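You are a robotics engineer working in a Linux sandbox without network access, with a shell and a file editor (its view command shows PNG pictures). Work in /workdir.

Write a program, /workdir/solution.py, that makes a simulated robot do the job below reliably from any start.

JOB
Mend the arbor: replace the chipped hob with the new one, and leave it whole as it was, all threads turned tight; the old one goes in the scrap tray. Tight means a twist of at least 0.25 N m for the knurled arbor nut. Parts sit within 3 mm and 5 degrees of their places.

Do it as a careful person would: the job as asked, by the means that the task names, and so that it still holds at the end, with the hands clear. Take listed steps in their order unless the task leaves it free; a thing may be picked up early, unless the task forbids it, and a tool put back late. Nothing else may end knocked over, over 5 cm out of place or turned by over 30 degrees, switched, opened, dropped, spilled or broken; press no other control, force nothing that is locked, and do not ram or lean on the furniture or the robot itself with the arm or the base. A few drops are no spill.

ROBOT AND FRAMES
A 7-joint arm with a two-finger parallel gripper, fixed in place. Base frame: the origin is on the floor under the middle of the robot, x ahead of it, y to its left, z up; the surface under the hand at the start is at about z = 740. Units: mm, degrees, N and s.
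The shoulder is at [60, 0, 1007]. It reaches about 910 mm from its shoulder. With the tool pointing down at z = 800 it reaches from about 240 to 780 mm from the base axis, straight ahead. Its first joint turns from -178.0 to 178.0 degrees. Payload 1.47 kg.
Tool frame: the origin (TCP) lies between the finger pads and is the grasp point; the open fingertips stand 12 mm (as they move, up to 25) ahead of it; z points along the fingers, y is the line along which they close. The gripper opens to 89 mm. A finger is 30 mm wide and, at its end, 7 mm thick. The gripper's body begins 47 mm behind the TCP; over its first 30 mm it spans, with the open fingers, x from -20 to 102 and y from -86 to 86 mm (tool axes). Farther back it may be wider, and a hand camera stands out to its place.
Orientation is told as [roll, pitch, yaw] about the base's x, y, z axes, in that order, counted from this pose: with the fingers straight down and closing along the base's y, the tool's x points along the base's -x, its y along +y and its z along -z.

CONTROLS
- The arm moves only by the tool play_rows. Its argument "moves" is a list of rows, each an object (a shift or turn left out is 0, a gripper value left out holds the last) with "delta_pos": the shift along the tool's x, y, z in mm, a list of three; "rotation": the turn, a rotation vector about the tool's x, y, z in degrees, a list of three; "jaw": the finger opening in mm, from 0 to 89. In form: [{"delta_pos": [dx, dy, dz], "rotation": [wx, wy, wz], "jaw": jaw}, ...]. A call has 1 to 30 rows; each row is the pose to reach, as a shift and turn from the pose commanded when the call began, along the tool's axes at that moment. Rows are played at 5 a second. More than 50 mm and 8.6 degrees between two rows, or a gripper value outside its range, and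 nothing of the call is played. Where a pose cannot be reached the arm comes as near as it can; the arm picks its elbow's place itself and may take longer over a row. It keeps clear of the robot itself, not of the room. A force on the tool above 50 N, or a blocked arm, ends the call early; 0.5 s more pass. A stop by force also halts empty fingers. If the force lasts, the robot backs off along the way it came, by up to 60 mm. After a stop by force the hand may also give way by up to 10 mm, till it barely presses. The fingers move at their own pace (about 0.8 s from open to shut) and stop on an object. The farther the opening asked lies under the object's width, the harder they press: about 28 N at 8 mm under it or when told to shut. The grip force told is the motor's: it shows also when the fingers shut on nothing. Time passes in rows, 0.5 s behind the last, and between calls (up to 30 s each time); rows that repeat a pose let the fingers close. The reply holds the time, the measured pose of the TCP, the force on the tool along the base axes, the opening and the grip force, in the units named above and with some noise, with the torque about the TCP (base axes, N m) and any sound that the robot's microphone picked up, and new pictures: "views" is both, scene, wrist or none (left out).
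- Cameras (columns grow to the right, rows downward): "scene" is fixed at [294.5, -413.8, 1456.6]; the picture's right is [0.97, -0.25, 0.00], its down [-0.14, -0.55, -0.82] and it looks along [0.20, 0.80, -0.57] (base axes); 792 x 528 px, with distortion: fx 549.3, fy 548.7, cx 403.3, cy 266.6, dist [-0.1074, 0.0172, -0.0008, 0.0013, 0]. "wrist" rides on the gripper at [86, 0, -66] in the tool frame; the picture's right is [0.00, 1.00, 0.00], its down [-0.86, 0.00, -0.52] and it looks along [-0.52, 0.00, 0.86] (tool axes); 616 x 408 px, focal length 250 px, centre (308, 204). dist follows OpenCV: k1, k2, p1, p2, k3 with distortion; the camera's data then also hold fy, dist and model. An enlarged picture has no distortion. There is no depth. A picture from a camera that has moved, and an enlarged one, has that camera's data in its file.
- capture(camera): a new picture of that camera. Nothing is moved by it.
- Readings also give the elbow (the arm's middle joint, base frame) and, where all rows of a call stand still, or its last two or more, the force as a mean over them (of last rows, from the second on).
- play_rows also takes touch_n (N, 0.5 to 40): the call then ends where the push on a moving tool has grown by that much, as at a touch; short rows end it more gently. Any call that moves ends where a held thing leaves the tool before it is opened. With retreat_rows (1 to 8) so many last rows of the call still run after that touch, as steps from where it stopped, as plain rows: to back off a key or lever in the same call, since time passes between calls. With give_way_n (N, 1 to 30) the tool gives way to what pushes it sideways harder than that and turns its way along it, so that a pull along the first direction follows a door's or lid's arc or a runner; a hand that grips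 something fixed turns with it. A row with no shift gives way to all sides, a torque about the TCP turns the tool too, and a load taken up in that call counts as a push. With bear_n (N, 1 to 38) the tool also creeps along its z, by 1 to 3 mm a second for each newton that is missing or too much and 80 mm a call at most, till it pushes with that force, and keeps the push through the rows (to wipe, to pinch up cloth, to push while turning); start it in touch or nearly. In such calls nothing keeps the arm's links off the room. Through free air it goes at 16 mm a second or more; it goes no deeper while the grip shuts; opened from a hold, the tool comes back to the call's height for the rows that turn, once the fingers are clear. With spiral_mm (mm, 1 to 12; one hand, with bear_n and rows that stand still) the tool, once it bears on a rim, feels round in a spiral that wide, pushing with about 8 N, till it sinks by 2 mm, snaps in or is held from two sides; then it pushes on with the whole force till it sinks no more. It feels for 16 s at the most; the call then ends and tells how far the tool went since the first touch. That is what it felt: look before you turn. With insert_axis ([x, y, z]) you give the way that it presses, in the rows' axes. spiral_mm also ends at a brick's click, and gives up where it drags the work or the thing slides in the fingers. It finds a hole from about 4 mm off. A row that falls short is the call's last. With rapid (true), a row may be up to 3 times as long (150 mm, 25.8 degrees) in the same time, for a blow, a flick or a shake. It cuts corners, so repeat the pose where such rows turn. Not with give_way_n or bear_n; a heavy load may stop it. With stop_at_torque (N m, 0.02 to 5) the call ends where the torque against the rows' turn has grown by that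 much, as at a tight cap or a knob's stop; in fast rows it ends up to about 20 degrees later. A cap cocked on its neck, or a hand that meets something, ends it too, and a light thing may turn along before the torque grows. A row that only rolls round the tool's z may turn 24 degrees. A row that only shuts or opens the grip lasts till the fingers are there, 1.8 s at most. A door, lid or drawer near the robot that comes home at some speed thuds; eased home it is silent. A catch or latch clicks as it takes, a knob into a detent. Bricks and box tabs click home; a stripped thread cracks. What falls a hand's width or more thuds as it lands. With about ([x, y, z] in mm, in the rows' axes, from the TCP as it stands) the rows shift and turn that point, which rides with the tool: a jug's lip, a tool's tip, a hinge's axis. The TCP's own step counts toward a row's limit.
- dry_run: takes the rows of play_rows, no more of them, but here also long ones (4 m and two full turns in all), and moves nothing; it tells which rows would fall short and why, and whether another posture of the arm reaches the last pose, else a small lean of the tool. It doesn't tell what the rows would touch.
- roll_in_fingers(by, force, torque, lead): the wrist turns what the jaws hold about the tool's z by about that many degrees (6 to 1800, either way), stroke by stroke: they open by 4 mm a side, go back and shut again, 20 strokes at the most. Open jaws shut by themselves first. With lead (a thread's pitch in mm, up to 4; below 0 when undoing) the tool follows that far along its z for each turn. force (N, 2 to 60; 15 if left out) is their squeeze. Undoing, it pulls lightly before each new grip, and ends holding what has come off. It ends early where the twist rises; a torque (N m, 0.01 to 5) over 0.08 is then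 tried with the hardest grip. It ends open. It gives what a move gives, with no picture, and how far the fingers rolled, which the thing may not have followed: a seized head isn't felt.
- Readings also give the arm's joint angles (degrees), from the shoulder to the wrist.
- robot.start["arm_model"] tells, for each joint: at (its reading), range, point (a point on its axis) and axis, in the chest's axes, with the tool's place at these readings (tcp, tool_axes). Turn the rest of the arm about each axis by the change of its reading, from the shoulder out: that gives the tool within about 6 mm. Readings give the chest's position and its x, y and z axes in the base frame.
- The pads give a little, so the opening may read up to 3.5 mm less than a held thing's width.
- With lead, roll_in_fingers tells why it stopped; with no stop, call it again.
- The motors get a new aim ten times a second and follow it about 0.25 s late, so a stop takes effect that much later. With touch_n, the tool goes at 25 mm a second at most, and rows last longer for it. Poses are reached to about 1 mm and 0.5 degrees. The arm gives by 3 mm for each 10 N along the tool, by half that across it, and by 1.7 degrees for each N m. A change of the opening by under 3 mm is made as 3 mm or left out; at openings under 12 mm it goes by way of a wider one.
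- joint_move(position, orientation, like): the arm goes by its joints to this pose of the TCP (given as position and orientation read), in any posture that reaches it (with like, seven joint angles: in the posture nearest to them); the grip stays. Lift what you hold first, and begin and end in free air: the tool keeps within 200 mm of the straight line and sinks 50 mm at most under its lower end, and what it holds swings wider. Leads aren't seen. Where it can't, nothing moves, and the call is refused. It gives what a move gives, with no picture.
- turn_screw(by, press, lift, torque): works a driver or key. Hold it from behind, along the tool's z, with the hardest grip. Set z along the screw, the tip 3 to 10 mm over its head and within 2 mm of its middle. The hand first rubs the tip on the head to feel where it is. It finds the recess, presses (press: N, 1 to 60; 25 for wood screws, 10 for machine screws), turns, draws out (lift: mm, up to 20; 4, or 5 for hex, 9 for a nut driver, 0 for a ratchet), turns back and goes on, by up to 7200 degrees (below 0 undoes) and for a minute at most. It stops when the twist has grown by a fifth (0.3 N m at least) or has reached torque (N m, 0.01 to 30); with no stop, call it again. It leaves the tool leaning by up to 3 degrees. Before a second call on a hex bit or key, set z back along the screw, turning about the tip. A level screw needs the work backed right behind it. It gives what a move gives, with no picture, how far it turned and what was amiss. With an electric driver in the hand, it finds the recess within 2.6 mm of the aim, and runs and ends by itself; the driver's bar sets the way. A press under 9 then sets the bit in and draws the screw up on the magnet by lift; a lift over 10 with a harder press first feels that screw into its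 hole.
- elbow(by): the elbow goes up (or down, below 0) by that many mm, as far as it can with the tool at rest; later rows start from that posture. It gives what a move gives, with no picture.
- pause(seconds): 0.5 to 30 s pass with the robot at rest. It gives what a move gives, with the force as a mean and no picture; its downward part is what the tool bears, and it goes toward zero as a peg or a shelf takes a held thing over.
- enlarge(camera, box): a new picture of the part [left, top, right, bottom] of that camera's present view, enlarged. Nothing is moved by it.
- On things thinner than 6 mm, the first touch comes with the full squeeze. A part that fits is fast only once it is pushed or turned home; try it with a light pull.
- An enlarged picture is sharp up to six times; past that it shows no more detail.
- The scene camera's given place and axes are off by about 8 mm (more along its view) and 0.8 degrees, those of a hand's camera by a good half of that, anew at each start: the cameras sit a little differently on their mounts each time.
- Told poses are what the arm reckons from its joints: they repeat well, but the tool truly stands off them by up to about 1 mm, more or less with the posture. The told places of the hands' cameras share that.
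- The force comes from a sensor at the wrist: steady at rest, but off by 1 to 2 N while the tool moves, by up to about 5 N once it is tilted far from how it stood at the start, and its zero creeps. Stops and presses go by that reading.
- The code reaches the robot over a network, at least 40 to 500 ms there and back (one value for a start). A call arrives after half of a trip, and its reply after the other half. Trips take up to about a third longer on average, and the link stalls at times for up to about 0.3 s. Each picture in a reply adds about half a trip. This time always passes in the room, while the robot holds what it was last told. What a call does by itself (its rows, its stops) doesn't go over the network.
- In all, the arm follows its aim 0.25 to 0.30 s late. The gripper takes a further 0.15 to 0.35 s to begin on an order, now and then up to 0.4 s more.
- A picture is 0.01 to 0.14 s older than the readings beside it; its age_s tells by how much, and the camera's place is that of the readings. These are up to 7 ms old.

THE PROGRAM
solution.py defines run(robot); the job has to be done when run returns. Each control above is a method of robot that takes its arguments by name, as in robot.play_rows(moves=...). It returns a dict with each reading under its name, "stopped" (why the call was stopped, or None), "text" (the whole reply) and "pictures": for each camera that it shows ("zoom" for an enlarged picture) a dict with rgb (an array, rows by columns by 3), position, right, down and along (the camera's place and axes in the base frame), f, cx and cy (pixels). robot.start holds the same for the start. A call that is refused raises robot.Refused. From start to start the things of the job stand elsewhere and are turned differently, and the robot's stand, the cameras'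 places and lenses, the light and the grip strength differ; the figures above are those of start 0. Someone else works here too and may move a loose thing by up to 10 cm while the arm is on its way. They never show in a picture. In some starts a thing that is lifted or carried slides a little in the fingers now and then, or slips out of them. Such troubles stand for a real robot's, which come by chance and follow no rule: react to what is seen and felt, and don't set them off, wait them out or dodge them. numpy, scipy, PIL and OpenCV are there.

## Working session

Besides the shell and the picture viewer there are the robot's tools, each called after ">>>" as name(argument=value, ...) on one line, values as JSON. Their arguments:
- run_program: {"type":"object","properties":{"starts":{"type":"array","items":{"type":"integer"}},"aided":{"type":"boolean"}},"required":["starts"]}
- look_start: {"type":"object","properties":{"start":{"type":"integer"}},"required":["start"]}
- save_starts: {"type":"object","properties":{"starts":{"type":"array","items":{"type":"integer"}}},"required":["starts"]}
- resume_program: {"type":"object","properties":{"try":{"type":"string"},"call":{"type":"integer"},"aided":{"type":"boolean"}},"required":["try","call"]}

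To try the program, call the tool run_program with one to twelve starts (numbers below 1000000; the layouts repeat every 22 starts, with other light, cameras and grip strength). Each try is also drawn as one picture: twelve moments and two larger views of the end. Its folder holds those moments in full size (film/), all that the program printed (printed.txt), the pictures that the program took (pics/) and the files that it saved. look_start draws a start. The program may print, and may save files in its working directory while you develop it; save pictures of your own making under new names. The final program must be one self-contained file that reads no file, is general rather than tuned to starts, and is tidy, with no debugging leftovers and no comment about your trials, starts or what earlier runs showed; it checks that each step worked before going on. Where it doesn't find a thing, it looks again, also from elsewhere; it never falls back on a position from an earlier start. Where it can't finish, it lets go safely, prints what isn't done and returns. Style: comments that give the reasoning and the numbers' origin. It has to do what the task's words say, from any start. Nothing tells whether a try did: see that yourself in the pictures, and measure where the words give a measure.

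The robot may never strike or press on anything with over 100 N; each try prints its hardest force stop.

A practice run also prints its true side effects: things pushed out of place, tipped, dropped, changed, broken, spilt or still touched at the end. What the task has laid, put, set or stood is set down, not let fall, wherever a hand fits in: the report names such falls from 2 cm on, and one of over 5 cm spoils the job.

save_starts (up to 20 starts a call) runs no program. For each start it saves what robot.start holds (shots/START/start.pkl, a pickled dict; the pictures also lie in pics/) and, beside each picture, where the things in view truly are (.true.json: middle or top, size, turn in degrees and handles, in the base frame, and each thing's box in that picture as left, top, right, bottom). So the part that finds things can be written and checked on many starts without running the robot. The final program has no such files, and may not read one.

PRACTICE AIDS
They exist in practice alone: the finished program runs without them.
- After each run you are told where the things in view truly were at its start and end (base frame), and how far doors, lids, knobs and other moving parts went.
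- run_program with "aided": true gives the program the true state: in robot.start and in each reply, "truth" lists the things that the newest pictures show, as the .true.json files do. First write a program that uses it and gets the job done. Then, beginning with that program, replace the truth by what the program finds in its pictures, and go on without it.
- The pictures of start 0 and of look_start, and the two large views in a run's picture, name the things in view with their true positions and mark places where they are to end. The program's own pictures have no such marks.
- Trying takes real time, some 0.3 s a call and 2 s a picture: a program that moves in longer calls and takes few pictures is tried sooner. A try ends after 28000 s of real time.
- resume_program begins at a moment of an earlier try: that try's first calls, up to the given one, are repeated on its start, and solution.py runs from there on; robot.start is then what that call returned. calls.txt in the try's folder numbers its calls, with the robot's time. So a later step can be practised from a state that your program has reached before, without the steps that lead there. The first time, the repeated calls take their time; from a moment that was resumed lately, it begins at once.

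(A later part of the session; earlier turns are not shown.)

View /workdir/pics/m_scene_10.png

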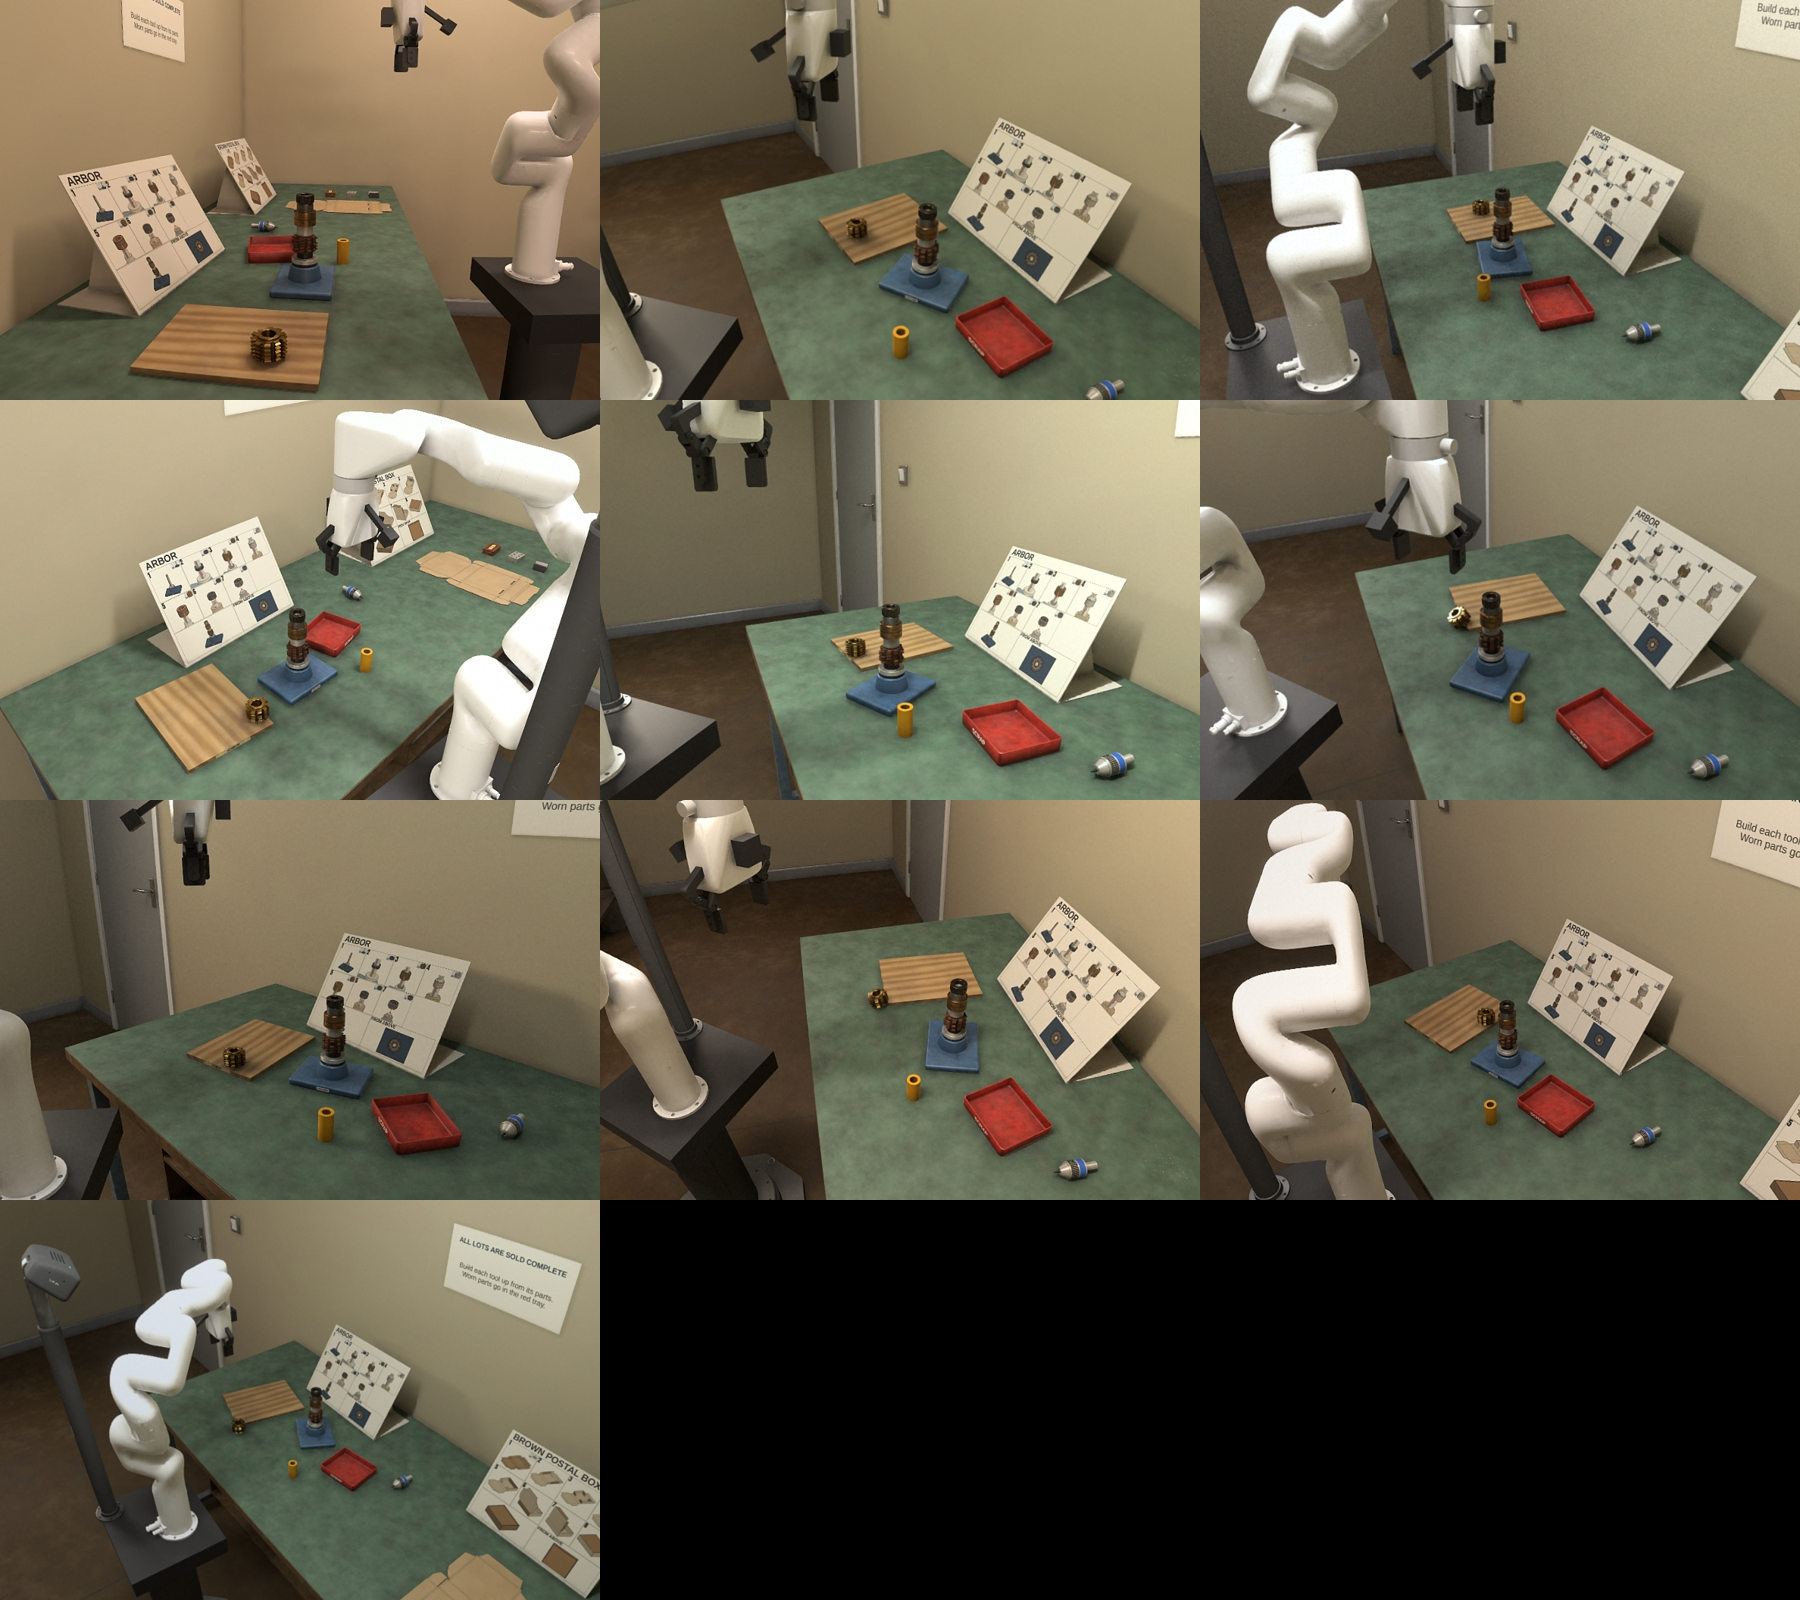

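>>> save_starts(starts=[20,21,22,23,24,25,26,27,28,29,30,31,32,33,34,35,36,37,38,39])

```text
shots/20: start.pkl, pics/000_scene.true.json, pics/000_wrist.true.json
shots/21: start.pkl, pics/000_scene.true.json, pics/000_wrist.true.json
shots/22: start.pkl, pics/000_scene.true.json, pics/000_wrist.true.json
shots/23: start.pkl, pics/000_scene.true.json, pics/000_wrist.true.json
shots/24: start.pkl, pics/000_scene.true.json, pics/000_wrist.true.json
shots/25: start.pkl, pics/000_scene.true.json, pics/000_wrist.true.json
shots/26: start.pkl, pics/000_scene.true.json, pics/000_wrist.true.json
shots/27: start.pkl, pics/000_scene.true.json, pics/000_wrist.true.json
shots/28: start.pkl, pics/000_scene.true.json, pics/000_wrist.true.json
shots/29: start.pkl, pics/000_scene.true.json, pics/000_wrist.true.json
shots/30: start.pkl, pics/000_scene.true.json, pics/000_wrist.true.json
shots/31: start.pkl, pics/000_scene.true.json, pics/000_wrist.true.json
shots/32: start.pkl, pics/000_scene.true.json, pics/000_wrist.true.json
shots/33: start.pkl, pics/000_scene.true.json, pics/000_wrist.true.json
shots/34: start.pkl, pics/000_scene.true.json, pics/000_wrist.true.json
shots/35: start.pkl, pics/000_scene.true.json, pics/000_wrist.true.json
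shots/36: start.pkl, pics/000_scene.true.json, pics/000_wrist.true.json
shots/37: start.pkl, pics/000_scene.true.json, pics/000_wrist.true.json
shots/38: start.pkl, pics/000_scene.true.json, pics/000_wrist.true.json
shots/39: start.pkl, pics/000_scene.true.json, pics/000_wrist.true.json
```

```bash
cd /workdir; cat > list2.py <<'E'
import json,pickle,sys
import numpy as np
np.set_printoptions(precision=2,suppress=True,linewidth=200)
for s in map(int,sys.argv[1:]):
    st=pickle.load(open(f'shots/{s}/start.pkl','rb'))
    th={}
    for c in ('scene','wrist'):
        for t in json.load(open(f'shots/{s}/pics/000_{c}.true.json'))['things']:
            th[t['name']]=t
    w=st['pictures']['wrist']; sc=st['pictures']['scene']
    a=th['milling arbor']['centre']; T=th['scrap tray']; T=T.get('top') or T['centre']
    H=th.get('hob',{'centre':[0,0,0],'tilt':None,'yaw':None})
    print(s,'ch',st['chest position'][2],'arbor',a,th['milling arbor']['yaw'],'r',round(np.hypot(*a[:2])),'hob',H['centre'],H['yaw'],'tilt',H['tilt'],round(np.hypot(*H['centre'][:2])),'tray',T,round(np.hypot(*T[:2])), [ (n[0],t['foot_top_z'][0]) for n,t in th.items() if 'ring' in n and 'spring' not in n or 'bush' in n], th['chipped hob']['yaw']-th['milling arbor']['yaw'])
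E
python3 list2.py $(seq 0 39); cat shots/9/pics/000_wrist.true.json; cat shots/15/pics/000_wrist.true.json
```

```text
0 ch 1006.9 arbor [616.0, 318.0, 838.0] -99.0 r 693 hob [450.0, 509.0, 772.0] -128.0 tilt 0 679 tray [593.0, 89.0, 744.0] 600 [('s', 806.0), ('l', 858.0), ('r', 880.0), ('m', 910.0)] 270.0
1 ch 1007.2 arbor [617.0, -236.0, 838.0] -81.0 r 661 hob [629.0, -46.0, 772.0] -33.0 tilt 0 631 tray [564.0, -451.0, 744.0] 722 [('s', 806.0), ('l', 858.0), ('r', 880.0), ('m', 910.0)] -90.0
2 ch 1006.9 arbor [378.0, -574.0, 838.0] -140.0 r 687 hob [308.0, -418.0, 760.0] -166.0 tilt 0 519 tray [241.0, -726.0, 744.0] 765 [('s', 806.0), ('l', 858.0), ('r', 880.0), ('m', 910.0)] 270.0
3 ch 1007.2 arbor [479.0, 273.0, 838.0] -57.0 r 551 hob [700.0, 327.0, 760.0] -171.0 tilt 0 773 tray [631.0, 14.0, 744.0] 631 [('s', 806.0), ('l', 858.0), ('r', 880.0), ('m', 910.0)] -90.0
4 ch 1007.1 arbor [696.0, -94.0, 838.0] -135.0 r 702 hob [650.0, 108.0, 772.0] 87.0 tilt 0 659 tray [664.0, -322.0, 744.0] 738 [('s', 806.0), ('l', 858.0), ('r', 880.0), ('m', 910.0)] 270.0
5 ch 1007.2 arbor [660.0, -98.0, 838.0] -105.0 r 667 hob [729.0, 100.0, 772.0] 147.0 tilt 0 736 tray [780.0, -340.0, 744.0] 851 [('s', 806.0), ('l', 858.0), ('r', 880.0), ('m', 910.0)] 270.0
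6 ch 1007.1 arbor [533.0, 406.0, 838.0] -21.0 r 670 hob [234.0, 444.0, 760.0] 40.0 tilt 0 502 tray [669.0, 225.0, 744.0] 706 [('s', 806.0), ('l', 858.0), ('r', 880.0), ('m', 910.0)] -90.0
7 ch 1007.1 arbor [398.0, 374.0, 838.0] -70.0 r 546 hob [367.0, 600.0, 772.0] 113.0 tilt 0 703 tray [681.0, 363.0, 744.0] 772 [('s', 806.0), ('l', 858.0), ('r', 880.0), ('m', 910.0)] -90.0
8 ch 1007.0 arbor [631.0, 274.0, 838.0] -79.0 r 688 hob [488.0, 474.0, 772.0] -167.0 tilt 0 680 tray [652.0, 74.0, 744.0] 656 [('s', 806.0), ('l', 858.0), ('r', 880.0), ('m', 910.0)] -90.0
9 ch 1006.9 arbor [355.0, 372.0, 838.0] -77.0 r 514 hob [379.0, 645.0, 772.0] 86.0 tilt 0 748 tray [624.0, 318.0, 755.0] 700 [('s', 806.0), ('l', 858.0), ('r', 880.0), ('m', 910.0)] -90.0
10 ch 1007.1 arbor [609.0, 66.0, 838.0] -95.0 r 613 hob [654.0, 380.0, 772.0] 118.0 tilt 0 756 tray [702.0, -142.0, 744.0] 716 [('s', 806.0), ('l', 858.0), ('r', 880.0), ('m', 910.0)] 270.0
11 ch 1006.9 arbor [523.0, 416.0, 838.0] -15.0 r 668 hob [319.0, 552.0, 772.0] 171.0 tilt 0 638 tray [704.0, 289.0, 744.0] 761 [('s', 806.0), ('l', 858.0), ('r', 880.0), ('m', 910.0)] -90.0
12 ch 1007.0 arbor [541.0, 239.0, 838.0] -105.0 r 591 hob [580.0, 504.0, 772.0] -145.0 tilt 0 768 tray [572.0, 2.0, 744.0] 572 [('s', 806.0), ('l', 858.0), ('r', 880.0), ('m', 910.0)] 270.0
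13 ch 1006.9 arbor [534.0, 43.0, 838.0] -85.0 r 536 hob [482.0, 206.0, 772.0] 76.0 tilt 0 524 tray [616.0, -140.0, 744.0] 632 [('s', 806.0), ('l', 858.0), ('r', 880.0), ('m', 910.0)] -90.0
14 ch 1006.9 arbor [460.0, 448.0, 838.0] -109.0 r 642 hob [304.0, 589.0, 772.0] -75.0 tilt 0 663 tray [730.0, 358.0, 744.0] 813 [('s', 806.0), ('l', 858.0), ('r', 880.0), ('m', 910.0)] 270.0
15 ch 1007.0 arbor [401.0, -378.0, 838.0] -178.0 r 551 hob [524.0, -221.0, 767.0] 44.0 tilt 31 569 tray [342.0, -655.0, 744.0] 739 [('s', 806.0), ('l', 858.0), ('r', 880.0), ('m', 910.0)] 270.0
16 ch 1007.2 arbor [639.0, 284.0, 838.0] -31.0 r 699 hob [410.0, 363.0, 772.0] -108.0 tilt 0 548 tray [761.0, 75.0, 744.0] 765 [('s', 806.0), ('l', 858.0), ('r', 880.0), ('m', 910.0)] -90.0
17 ch 1007.1 arbor [567.0, 423.0, 838.0] -71.0 r 707 hob [319.0, 492.0, 763.0] 70.0 tilt 13 586 tray [748.0, 269.0, 744.0] 795 [('s', 806.0), ('l', 858.0), ('r', 880.0), ('m', 910.0)] -90.0
18 ch 1007.0 arbor [569.0, 208.0, 838.0] -73.0 r 606 hob [622.0, 393.0, 772.0] -72.0 tilt 0 736 tray [568.0, 0.0, 744.0] 568 [('s', 806.0), ('l', 858.0), ('r', 880.0), ('m', 910.0)] -90.0
19 ch 1007.1 arbor [670.0, 122.0, 838.0] -117.0 r 681 hob [441.0, 303.0, 763.0] -42.0 tilt 13 535 tray [648.0, -109.0, 744.0] 657 [('s', 806.0), ('l', 858.0), ('r', 880.0), ('m', 910.0)] 270.0
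20 ch 1007.1 arbor [565.0, 459.0, 838.0] -39.0 r 728 hob [238.0, 517.0, 772.0] 51.0 tilt 0 569 tray [676.0, 292.0, 744.0] 736 [('s', 806.0), ('l', 858.0), ('r', 880.0), ('m', 910.0)] -90.0
21 ch 1007.1 arbor [344.0, 451.0, 838.0] -61.0 r 567 hob [177.0, 590.0, 772.0] 69.0 tilt 0 616 tray [595.0, 412.0, 744.0] 724 [('s', 806.0), ('l', 858.0), ('r', 880.0), ('m', 910.0)] -90.0
22 ch 1006.9 arbor [616.0, 318.0, 838.0] -99.0 r 693 hob [449.0, 509.0, 772.0] -128.0 tilt 0 679 tray [593.0, 90.0, 755.0] 600 [('s', 806.0), ('l', 858.0), ('r', 880.0), ('m', 910.0)] 270.0
23 ch 1007.0 arbor [617.0, -236.0, 838.0] -81.0 r 661 hob [629.0, -46.0, 772.0] -33.0 tilt 0 631 tray [564.0, -451.0, 744.0] 722 [('s', 806.0), ('l', 858.0), ('r', 880.0), ('m', 910.0)] -90.0
24 ch 1007.0 arbor [379.0, -574.0, 838.0] -140.0 r 688 hob [308.0, -418.0, 760.0] -166.0 tilt 0 519 tray [241.0, -726.0, 744.0] 765 [('s', 806.0), ('l', 858.0), ('r', 880.0), ('m', 910.0)] 270.0
25 ch 1007.0 arbor [479.0, 273.0, 838.0] -57.0 r 551 hob [700.0, 327.0, 760.0] -171.0 tilt 0 773 tray [631.0, 14.0, 755.0] 631 [('s', 806.0), ('l', 858.0), ('r', 880.0), ('m', 910.0)] -90.0
26 ch 1007.1 arbor [696.0, -94.0, 838.0] -135.0 r 702 hob [650.0, 108.0, 772.0] 87.0 tilt 0 659 tray [664.0, -322.0, 744.0] 738 [('s', 806.0), ('l', 858.0), ('r', 880.0), ('m', 910.0)] 270.0
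27 ch 1006.8 arbor [660.0, -98.0, 838.0] -105.0 r 667 hob [729.0, 100.0, 772.0] 147.0 tilt 0 736 tray [780.0, -340.0, 744.0] 851 [('s', 806.0), ('l', 858.0), ('r', 880.0), ('m', 910.0)] 270.0
28 ch 1006.9 arbor [533.0, 406.0, 838.0] -21.0 r 670 hob [234.0, 444.0, 760.0] 40.0 tilt 0 502 tray [669.0, 225.0, 744.0] 706 [('s', 806.0), ('l', 858.0), ('r', 880.0), ('m', 910.0)] -90.0
29 ch 1007.0 arbor [398.0, 374.0, 838.0] -70.0 r 546 hob [366.0, 600.0, 772.0] 113.0 tilt 0 703 tray [681.0, 364.0, 744.0] 772 [('s', 806.0), ('l', 858.0), ('r', 880.0), ('m', 910.0)] -90.0
30 ch 1006.9 arbor [631.0, 274.0, 838.0] -79.0 r 688 hob [488.0, 474.0, 772.0] -167.0 tilt 0 680 tray [652.0, 74.0, 744.0] 656 [('s', 806.0), ('l', 858.0), ('r', 880.0), ('m', 910.0)] -90.0
31 ch 1006.9 arbor [355.0, 372.0, 838.0] -77.0 r 514 hob [379.0, 645.0, 772.0] 86.0 tilt 0 748 tray [624.0, 318.0, 744.0] 700 [('s', 806.0), ('l', 858.0), ('r', 880.0), ('m', 910.0)] -90.0
32 ch 1006.9 arbor [609.0, 66.0, 838.0] -95.0 r 613 hob [654.0, 380.0, 772.0] 118.0 tilt 0 756 tray [702.0, -142.0, 744.0] 716 [('s', 806.0), ('l', 858.0), ('r', 880.0), ('m', 910.0)] 270.0
33 ch 1007.1 arbor [523.0, 416.0, 838.0] -15.0 r 668 hob [319.0, 551.0, 772.0] 171.0 tilt 0 637 tray [704.0, 289.0, 744.0] 761 [('s', 806.0), ('l', 858.0), ('r', 880.0), ('m', 910.0)] -90.0
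34 ch 1006.9 arbor [541.0, 239.0, 838.0] -105.0 r 591 hob [580.0, 504.0, 772.0] -145.0 tilt 0 768 tray [572.0, 2.0, 744.0] 572 [('s', 806.0), ('l', 858.0), ('r', 880.0), ('m', 910.0)] 270.0
35 ch 1007.0 arbor [534.0, 43.0, 838.0] -85.0 r 536 hob [482.0, 206.0, 772.0] 76.0 tilt 0 524 tray [616.0, -140.0, 744.0] 632 [('s', 806.0), ('l', 858.0), ('r', 880.0), ('m', 910.0)] -90.0
36 ch 1006.9 arbor [460.0, 448.0, 838.0] -109.0 r 642 hob [303.0, 589.0, 772.0] -75.0 tilt 0 662 tray [730.0, 359.0, 744.0] 813 [('s', 806.0), ('l', 858.0), ('r', 880.0), ('m', 910.0)] 270.0
37 ch 1007.1 arbor [401.0, -378.0, 838.0] -178.0 r 551 hob [524.0, -221.0, 767.0] 44.0 tilt 31 569 tray [342.0, -655.0, 744.0] 739 [('s', 806.0), ('l', 858.0), ('r', 880.0), ('m', 910.0)] 270.0
38 ch 1007.0 arbor [639.0, 284.0, 838.0] -31.0 r 699 hob [410.0, 363.0, 772.0] -108.0 tilt 0 548 tray [761.0, 75.0, 744.0] 765 [('s', 806.0), ('l', 858.0), ('r', 880.0), ('m', 910.0)] -90.0
39 ch 1006.9 arbor [567.0, 423.0, 838.0] -71.0 r 707 hob [319.0, 492.0, 763.0] 70.0 tilt 13 586 tray [748.0, 269.0, 744.0] 795 [('s', 806.0), ('l', 858.0), ('r', 880.0), ('m', 910.0)] -90.0
{"time_s": 0.0, "things": [{"name": "milling arbor", "centre": [355.0, 372.0, 838.0], "size": [170.0, 130.0, 196.0], "yaw": -77.0, "tilt": 0, "foot_top_z": [740.0, 936.0], "box": [319, 0, 436, 92]}, {"name": "short spacing ring", "centre": [355.0, 372.0, 812.0], "size": [36.0, 36.0, 12.0], "yaw": -167.0, "tilt": 0, "foot_top_z": [806.0, 818.0]}, {"name": "hob", "centre": [379.0, 645.0, 772.0], "size": [56.0, 53.0, 40.0], "yaw": 86.0, "tilt": 0, "foot_top_z": [752.0, 792.0], "box": [528, 34, 583, 76]}, {"name": "long spacing ring", "centre": [355.0, 372.0, 869.0], "size": [36.0, 36.0, 22.0], "yaw": -167.0, "tilt": 0, "foot_top_z": [858.0, 880.0]}, {"name":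 "running bush", "centre": [355.0, 372.0, 895.0], "size": [48.0, 48.0, 30.0], "yaw": -167.0, "tilt": 0, "foot_top_z": [880.0, 910.0], "box": [385, 0, 425, 55]}, {"name": "medium spacing ring", "centre": [355.0, 372.0, 918.0], "size": [36.0, 36.0, 16.0], "yaw": -167.0, "tilt": 0, "foot_top_z": [910.0, 926.0], "box": [398, 7, 413, 48]}, {"name": "knurled arbor nut", "centre": [355.0, 372.0, 936.0], "size": [38.0, 38.0, 20.0], "yaw": -77.0, "tilt": 0, "foot_top_z": [926.0, 946.0], "box": [403, 0, 451, 49]}, {"name": "chipped hob", "centre": [355.0, 372.0, 838.0], "size": [56.0, 53.0, 40.0], "yaw": -167.0, "tilt": 0, "foot_top_z": [818.0, 858.0], "box": [371, 4, 401, 57]}, {"name": "scrap tray", "top": [624.0, 318.0, 744.0], "size": [144.0, 124.0], "yaw": -46.0}, {"name": "urethane spring", "centre": [460.0, 277.0, 770.0], "size": [30.0, 30.0, 60.0], "yaw": -63.0, "tilt": 0, "foot_top_z": [740.0, 800.0], "box": [309, 97, 328, 122]}, {"name": "scrap tray", "centre": [624.0, 318.0, 755.0], "size": [150.0, 130.0, 30.0], "yaw": -46.0, "tilt": 0, "foot_top_z": [740.0, 770.0], "box": [290, 143, 382, 229]}]}{"time_s": 0.0, "things": [{"name": "milling arbor", "centre": [401.0, -378.0, 838.0], "size": [170.0, 130.0, 196.0], "yaw": -178.0, "tilt": 0, "foot_top_z": [740.0, 936.0], "box": [272, 170, 340, 285]}, {"name": "short spacing ring", "centre": [401.0, -378.0, 812.0], "size": [36.0, 36.0, 12.0], "yaw": 92.0, "tilt": 0, "foot_top_z": [806.0, 818.0], "box": [298, 219, 315, 226]}, {"name": "hob", "centre": [524.0, -221.0, 767.0], "size": [56.0, 53.0, 40.0], "yaw": 44.0, "tilt": 31, "foot_top_z": [736.0, 798.0], "box": [363, 247, 391, 275]}, {"name": "long spacing ring", "centre": [401.0, -378.0, 869.0], "size": [36.0, 36.0, 22.0], "yaw": 92.0, "tilt": 0, "foot_top_z": [858.0, 880.0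], "box": [297, 236, 319, 245]}, {"name": "running bush", "centre": [401.0, -378.0, 895.0], "size": [48.0, 48.0, 30.0], "yaw": 92.0, "tilt": 0, "foot_top_z": [880.0, 910.0], "box": [292, 242, 324, 274]}, {"name": "medium spacing ring", "centre": [401.0, -378.0, 918.0], "size": [36.0, 36.0, 16.0], "yaw": 92.0, "tilt": 0, "foot_top_z": [910.0, 926.0], "box": [296, 258, 320, 272]}, {"name": "knurled arbor nut", "centre": [401.0, -378.0, 936.0], "size": [38.0, 38.0, 20.0], "yaw": -178.0, "tilt": 0, "foot_top_z": [926.0, 946.0], "box": [294, 267, 322, 295]}, {"name": "chipped hob", "centre": [401.0, -378.0, 838.0], "size": [56.0, 53.0, 40.0], "yaw": 92.0, "tilt": 0, "foot_top_z": [818.0, 858.0], "box": [292, 220, 324, 247]}, {"name": "scrap tray", "top": [342.0, -655.0, 744.0], "size": [144.0, 124.0], "yaw": -123.0}, {"name": "urethane spring", "centre": [297.0, -488.0, 770.0], "size": [30.0, 30.0, 60.0], "yaw": -143.0, "tilt": 0, "foot_top_z": [740.0, 800.0], "box": [233, 154, 257, 182]}]}
```

```bash
cd /workdir; mkdir -p dev; cat > dev/base.py <<'E'
import numpy as np, json, pickle, time
from scipy.spatial.transform import Rotation as Rot
np.set_printoptions(precision=2,suppress=True,linewidth=200)
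R0=np.diag([-1.,1.,-1.])
def rot_of(o): return Rot.from_euler('xyz',o,degrees=True).as_matrix()@R0
def ori_of(R): return Rot.from_matrix(R@R0).as_euler('xyz',degrees=True)
def Rz(a): return Rot.from_euler('z',a,degrees=True).as_matrix()
def Ry(a): return Rot.from_euler('y',a,degrees=True).as_matrix()
def tool(yaw,tilt=0,flip=0): return Rz(yaw)@Ry(-tilt)@Rz(flip)@R0
class Arm:
    def __init__(s,robot):
        s.r=robot; s.take(robot.start); s.n=0
    def take(s,rep):
        s.rep=rep; s.p=np.array(rep['position'],float); s.R=rot_of(rep['orientation']); return rep
    def rows(s,p,R,step=40,ang=7,jaw=None):
        d=s.R.T@(np.array(p)-s.p); w=Rot.from_matrix(s.R.T@R).as_rotvec(degrees=True)
        n=int(max(1,np.ceil(np.linalg.norm(d)/step),np.ceil(np.linalg.norm(w)/ang)))
        rows=[{'delta_pos':list(d*k/n),'rotation':list(w*k/n)} for k in range(1,n+1)]
        if jaw is not None:
            for r in rows: r['jaw']=jaw
        return rows
    def go(s,p,R=None,step=40,ang=7,jaw=None,hold=0,**kw):
        R=s.R if R is None else R
        while True:
            rows=s.rows(p,R,step,ang,jaw); rows+= [rows[-1]]*hold
            rep=s.take(s.r.play_rows(moves=rows[:30],**kw))
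            if len(rows)<=30 or rep['stopped']: break
        print('go',np.array(p),'->',s.p,rep['orientation'],'F',rep['force'],'T',rep['wrist_torque'],'op',rep['opening'],rep['grasp_force'],'st',rep['stopped'],'t',rep['time'])
        return rep
    def jaw(s,j,n=2):
        rep=s.take(s.r.play_rows(moves=[{'jaw':j}]*n)); print('jaw',j,rep['opening'],rep['grasp_force'],'F',rep['force'],'T',rep['wrist_torque'],s.p); return rep
def truth(rep,name):
    for t in rep.get('truth',[]):
        if t['name']==name and 'centre' in t: return t
E
cat > dev/e1.py <<'E'
def run(robot):
    a=Arm(robot)
    print(robot.start['truth'])
    A=np.array(truth(robot.start,'milling arbor')['centre']); H=np.array(truth(robot.start,'hob')['centre'])
    robot.enlarge(camera='scene',box=[480,135,690,380])
    robot.enlarge(camera='scene',box=[410,235,540,380])
    robot.enlarge(camera='scene',box=[130,0,370,160])
    yaw=np.degrees(np.arctan2(A[1],A[0]))
    rep=a.go([A[0],A[1],1000],tool(yaw),views='both'); print(rep['text'])
    rep=robot.enlarge(camera='wrist',box=[240,120,376,230]); print(rep.keys(), {k:v for k,v in rep['pictures']['zoom'].items() if k!='rgb'},rep['pictures']['zoom']['rgb'].shape)
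    u=np.array([np.cos(np.radians(yaw)),np.sin(np.radians(yaw)),0])
    a.go(A+u*60+[0,0,150],tool(yaw),views='wrist')
    robot.enlarge(camera='wrist',box=[240,70,376,180])
    a.go(A-u*100+[0,0,150],tool(yaw),views='wrist')
    a.go(A-u*90+[0,0,60],tool(yaw,35),views='both')
    robot.enlarge(camera='wrist',box=[208,100,408,300])
    robot.enlarge(camera='scene',box=[300,150,500,350])
    a.go(A-u*100+[0,0,170],tool(yaw))
    yaw=np.degrees(np.arctan2(H[1],H[0]));u=np.array([np.cos(np.radians(yaw)),np.sin(np.radians(yaw)),0])
    a.go(H+[0,0,240],tool(yaw))
    a.go(H+u*60+[0,0,70],tool(yaw),views='wrist')
    robot.enlarge(camera='wrist',box=[228,40,388,180])
    a.go(H+[0,0,70],tool(yaw),views='wrist')
    robot.enlarge(camera='wrist',box=[228,140,388,280])
E
cat dev/base.py dev/e1.py > solution.py
```

```text
(no output)
```

>>> run_program(starts=[0], aided=true)

```text
start 0: the program ran to its end; ended at 20 s after 17 calls; force stops 0; side effects: none; picture: runs/003_start0/film.png
truly, at the start (base frame, mm): milling arbor middle [616.0, 318.0, 838.0], turned -99.0 degrees; short spacing ring middle [616.0, 318.0, 812.0], turned 171.0 degrees; hob middle [450.0, 509.0, 772.0], turned -128.0 degrees; long spacing ring middle [616.0, 318.0, 869.0], turned 171.0 degrees; running bush middle [616.0, 318.0, 895.0], turned 171.0 degrees; medium spacing ring middle [616.0, 318.0, 918.0], turned 171.0 degrees; knurled arbor nut middle [616.0, 318.0, 936.0], turned -99.0 degrees; chipped hob middle [616.0, 318.0, 838.0], turned 171.0 degrees; scrap tray top [593.0, 89.0, 744.0], turned -67.0 degrees
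truly, at the end (base frame, mm): milling arbor middle [616.0, 318.0, 838.0], turned -99.0 degrees; short spacing ring middle [616.0, 318.0, 812.0], turned 171.0 degrees; hob middle [450.0, 509.0, 772.0], turned -128.0 degrees; long spacing ring middle [616.0, 318.0, 869.0], turned 171.0 degrees; running bush middle [616.0, 318.0, 895.0], turned 171.0 degrees; medium spacing ring middle [616.0, 318.0, 918.0], turned 171.0 degrees; knurled arbor nut middle [616.0, 318.0, 936.0], turned -99.0 degrees; chipped hob middle [616.0, 318.0, 838.0], turned 171.0 degrees; scrap tray top [593.0, 89.0, 744.0], turned -67.0 degrees; arbor parts board middle [539.0, 612.0, 746.0], turned -75.0 degrees; urethane spring middle [425.0, 162.0, 770.0], turned -97.0 degrees; arbor leaflet middle [844.0, 393.0, 873.0], turned -84.0 degrees
 880.0]}, {'name': 'running bush', 'centre': [616.0, 318.0, 895.0], 'size': [48.0, 48.0, 30.0], 'yaw': 171.0, 'tilt': 0, 'foot_top_z': [880.0, 910.0]}, {'name': 'medium spacing ring', 'centre': [616.0, 318.0, 918.0], 'size': [36.0, 36.0, 16.0], 'yaw': 171.0, 'tilt': 0, 'foot_top_z': [910.0, 926.0]}, {'name': 'knurled arbor nut', 'centre': [616.0, 318.0, 936.0], 'size': [38.0, 38.0, 20.0], 'yaw': -99.0, 'tilt': 0, 'foot_top_z': [926.0, 946.0]}, {'name': 'chipped hob', 'centre': [616.0, 318.0, 838.0], 'size': [56.0, 53.0, 40.0], 'yaw': 171.0, 'tilt': 0, 'foot_top_z': [818.0, 858.0]}, {'name': 'scrap tray', 'top': [593.0, 89.0, 744.0], 'size': [144.0, 124.0], 'yaw': -67.0}]
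go [ 616.  318. 1000.] -> [ 615.3  319.8 1001.4] [-0.2, 0.0, 27.4] F [-0.1, 0.0, -0.2] T [-0.01, -0.01, 0.01] op 88.8 0.0 st None t 4.0
time: 4.0
position: [615.3, 319.8, 1001.4]
orientation: [-0.2, 0.0, 27.4]
force: [-0.1, 0.0, -0.2]
wrist_torque: [-0.01, -0.01, 0.01]
opening: 88.8
grasp_force: 0.0
joint angles: [25.3, 36.4, 8.0, 60.6, -4.9, 83.2, -175.1]
elbow: [251.9, 98.8, 1212.2]
joints allow a turn about the tool's z of: [360.0, 0.0]
chest position: [0.1, -0.0, 1006.9]
chest axes: [[1.0, 0.0, 0.0], [0.0, 1.0, 0.0], [0.0, 0.0, 1.0]]
dict_keys(['stopped', 'text', '3.71 times; it has an f, cx and cy of its own', 'truth', 'pictures']) {'position': array([ 538.9,  280.3, 1067. ]), 'right': array([-0.46,  0.89, -0.  ]), 'down': array([0.76, 0.4 , 0.52]), 'along': array([ 0.46,  0.24, -0.86]), 'f': 927.3, 'cx': 308.0, 'cy': 311.6, 'age_s': 0.037} (408, 616, 3)
go [669.31 345.52 988.  ] -> [653.9 337.6 990.8] [0.3, -0.1, 27.4] F [-0.1, 0.0, -0.4] T [-0.01, -0.02, 0.01] op 88.8 0.1 st None t 5.4
go [527.14 272.13 988.  ] -> [525.9 271.1 988. ] [-0.3, -0.4, 27.2] F [-0.3, 0.2, -0.2] T [-0.04, -0.03, 0.0] op 88.8 0.1 st None t 7.4
go [536.03 276.72 898.  ] -> [537.6 277.7 896.8] [0.0, -34.6, 27.2] F [-0.2, 0.0, 0.1] T [-0.01, -0.01, 0.0] op 88.8 0.1 st None t 9.9
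go [ 527.14  272.13 1008.  ] -> [ 526.3  271.4 1008.9] [0.4, -0.1, 27.6] F [0.0, -0.4, -0.1] T [0.04, 0.0, 0.01] op 88.8 0.1 st None t 12.2
go [ 450.  509. 1012.] -> [ 451.9  508.7 1010.6] [-0.4, 0.1, 48.4] F [-0.1, -0.1, -0.1] T [0.03, -0.01, 0.01] op 88.8 0.1 st None t 15.0
go [489.74 553.95 842.  ] -> [489.2 554.9 842.3] [0.0, 0.2, 48.4] F [0.0, -0.1, -0.1] T [0.02, 0.01, 0.02] op 88.8 0.1 st None t 17.4
go [450. 509. 842.] -> [449.7 508.8 840.2] [0.2, -0.1, 48.4] F [-0.1, -0.1, 0.2] T [0.02, -0.01, 0.01] op 88.8 0.1 st None t 19.5
```

```bash
cd /workdir; ls runs/003_start0 runs/003_start0/*/; cat runs/003_start0/calls.txt; cat > dev/mont.py <<'E'
import sys,glob
from PIL import Image,ImageDraw
out=sys.argv[1]; cols=int(sys.argv[2]); w=int(sys.argv[3]); fs=sys.argv[4:]
h=w*2//3
M=Image.new('RGB',(w*cols,h*((len(fs)+cols-1)//cols)))
for i,f in enumerate(fs):
    im=Image.open(f).convert('RGB'); s=min(w/im.width,h/im.height); im=im.resize((int(im.width*s),int(im.height*s)),Image.LANCZOS)
    ImageDraw.Draw(im).text((3,3),'/'.join(f.split('/')[-3:]),fill=(255,255,0))
    M.paste(im,((i%cols)*w,(i//cols)*h))
M.save(out)
E
python3 dev/mont.py pics/m.png 3 660 $(ls runs/003_start0/pics/*.png | tail -n +3)
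```

```text
runs/003_start0:
calls.txt
film
film.png
pics
printed.txt
solution.py

runs/003_start0/film/:
00_0s.png
01_0s.png
02_4s.png
03_4s.png
04_4s.png
05_10s.png
06_10s.png
07_15s.png
08_15s.png
09_15s.png
10_20s.png
11_20s.png

runs/003_start0/pics/:
000_scene.json
000_scene.png
000_wrist.json
000_wrist.png
001_zoom.json
001_zoom.png
002_zoom.json
002_zoom.png
003_zoom.json
003_zoom.png
004_scene.json
004_scene.png
004_wrist.json
004_wrist.png
005_zoom.json
005_zoom.png
006_wrist.json
006_wrist.png
007_zoom.json
007_zoom.png
008_wrist.json
008_wrist.png
009_scene.json
009_scene.png
009_wrist.json
009_wrist.png
010_zoom.json
010_zoom.png
011_zoom.json
011_zoom.png
015_wrist.json
015_wrist.png
016_zoom.json
016_zoom.png
017_wrist.json
017_wrist.png
018_zoom.json
018_zoom.png
1 0.1 s enlarge
2 0.3 s enlarge
3 0.5 s enlarge
4 4.0 s play_rows
5 4.3 s enlarge
6 5.4 s play_rows
7 5.6 s enlarge
8 7.4 s play_rows
9 9.9 s play_rows
10 10.2 s enlarge
11 10.4 s enlarge
12 12.2 s play_rows
13 15.0 s play_rows
14 17.4 s play_rows
15 17.6 s enlarge
16 19.5 s play_rows
17 19.7 s enlarge
```

View /workdir/pics/m.png

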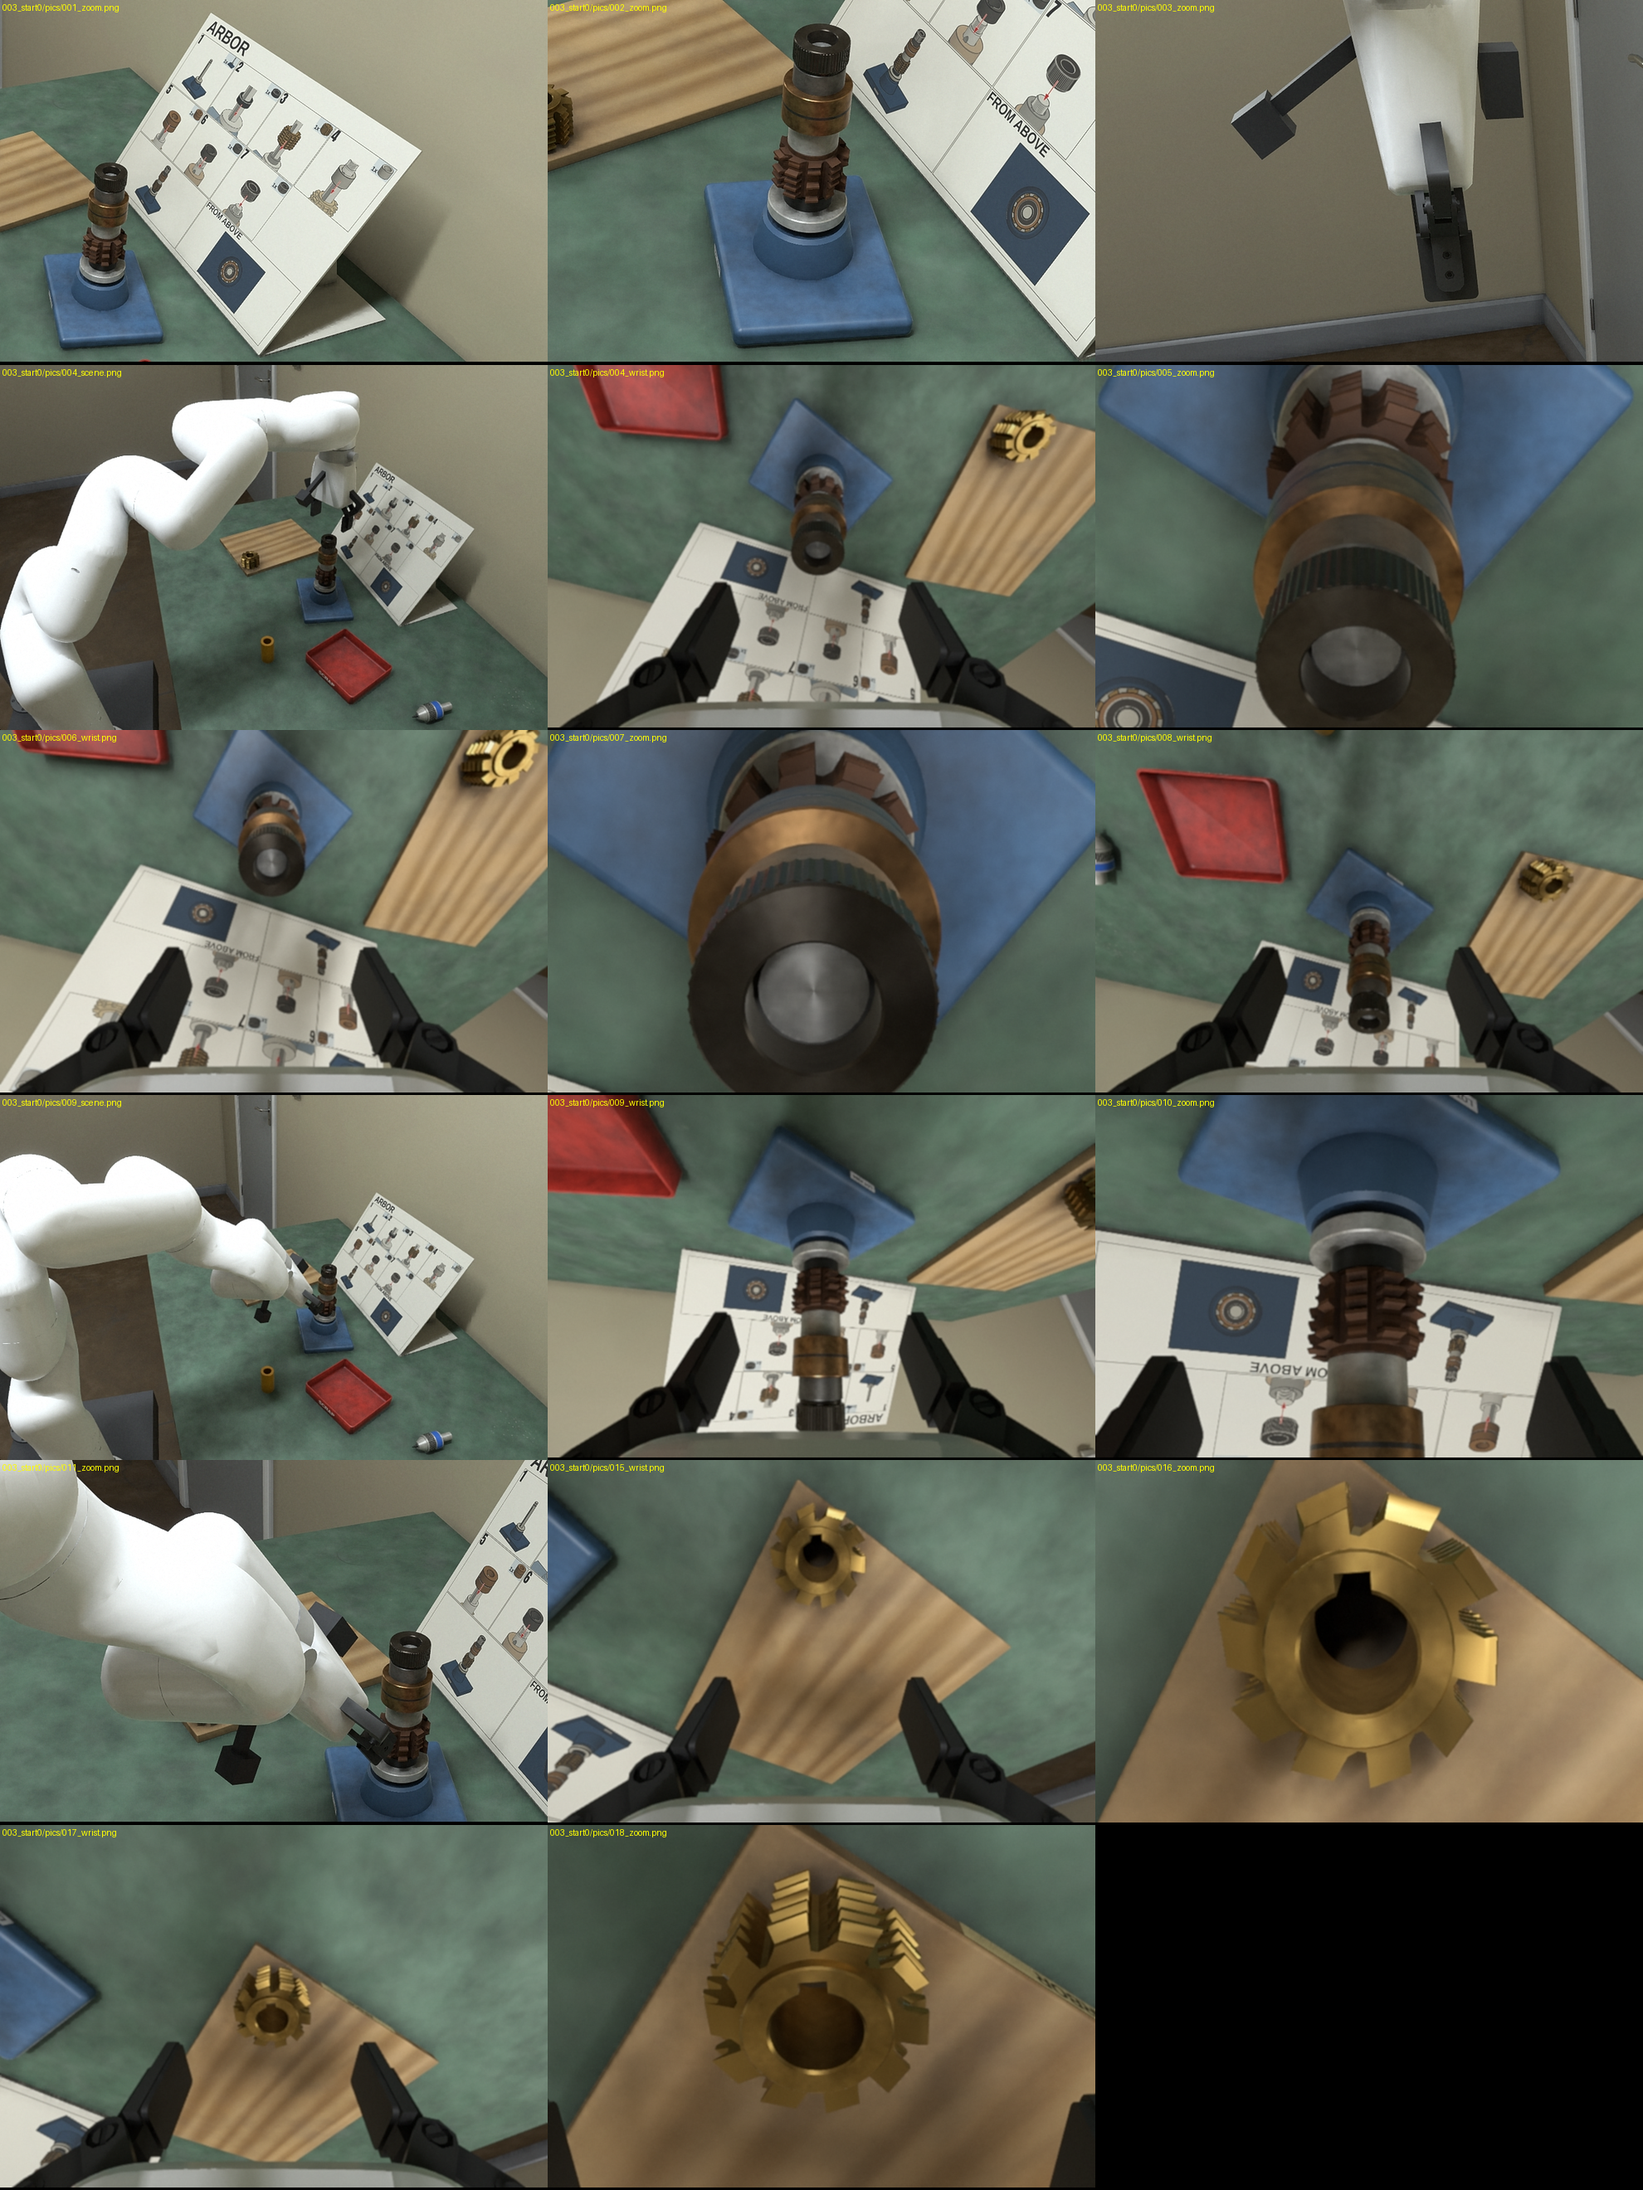

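```bash
cd /workdir; cat > dev/e2.py <<'E'
def txt(rep): print('   |',rep['text'].replace('\n',' ; '))
def run(robot):
    a=Arm(robot)
    A=np.array(truth(robot.start,'milling arbor')['centre']); H=np.array(truth(robot.start,'hob')['centre'])
    yaw=np.degrees(np.arctan2(A[1],A[0]-60))
    u=np.array([np.cos(np.radians(yaw)),np.sin(np.radians(yaw)),0])
    a.go([640,340,1060],tool(10,25),views='wrist')
    for b in ([150,130,330,250],[290,130,470,250],[100,220,308,360],[308,220,516,360]): robot.enlarge(camera='wrist',box=b)
    a.go([420,320,1000],tool(-60))
    a.go([420,320,900],tool(yaw-180)); txt(a.rep)
    for j in (89,70,53,46,36,20,0):
        a.go([420,320,775],jaw=j,hold=3)
        rep=a.go([420,320,745],step=3,touch_n=3); txt(rep)
        rep=a.take(robot.pause(seconds=0.5)); print(a.p,rep['force'])
    a.go([420,320,1000],jaw=60)
    a.go([A[0],A[1],980],views='both',hold=1); a.go([A[0],A[1],980]); 
    a.go([A[0],A[1],951],step=10,hold=1,views='both')
    a.go([A[0],A[1],951])
    a.jaw(30,3)
    rep=a.take(robot.roll_in_fingers(by=-360,lead=-2,force=30)); txt(rep); print(truth(rep,'knurled arbor nut'))
    rep=robot.capture(camera='wrist'); print(truth(rep,'knurled arbor nut'))
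E
cat dev/base.py dev/e2.py > solution.py
```

```text
(no output)
```

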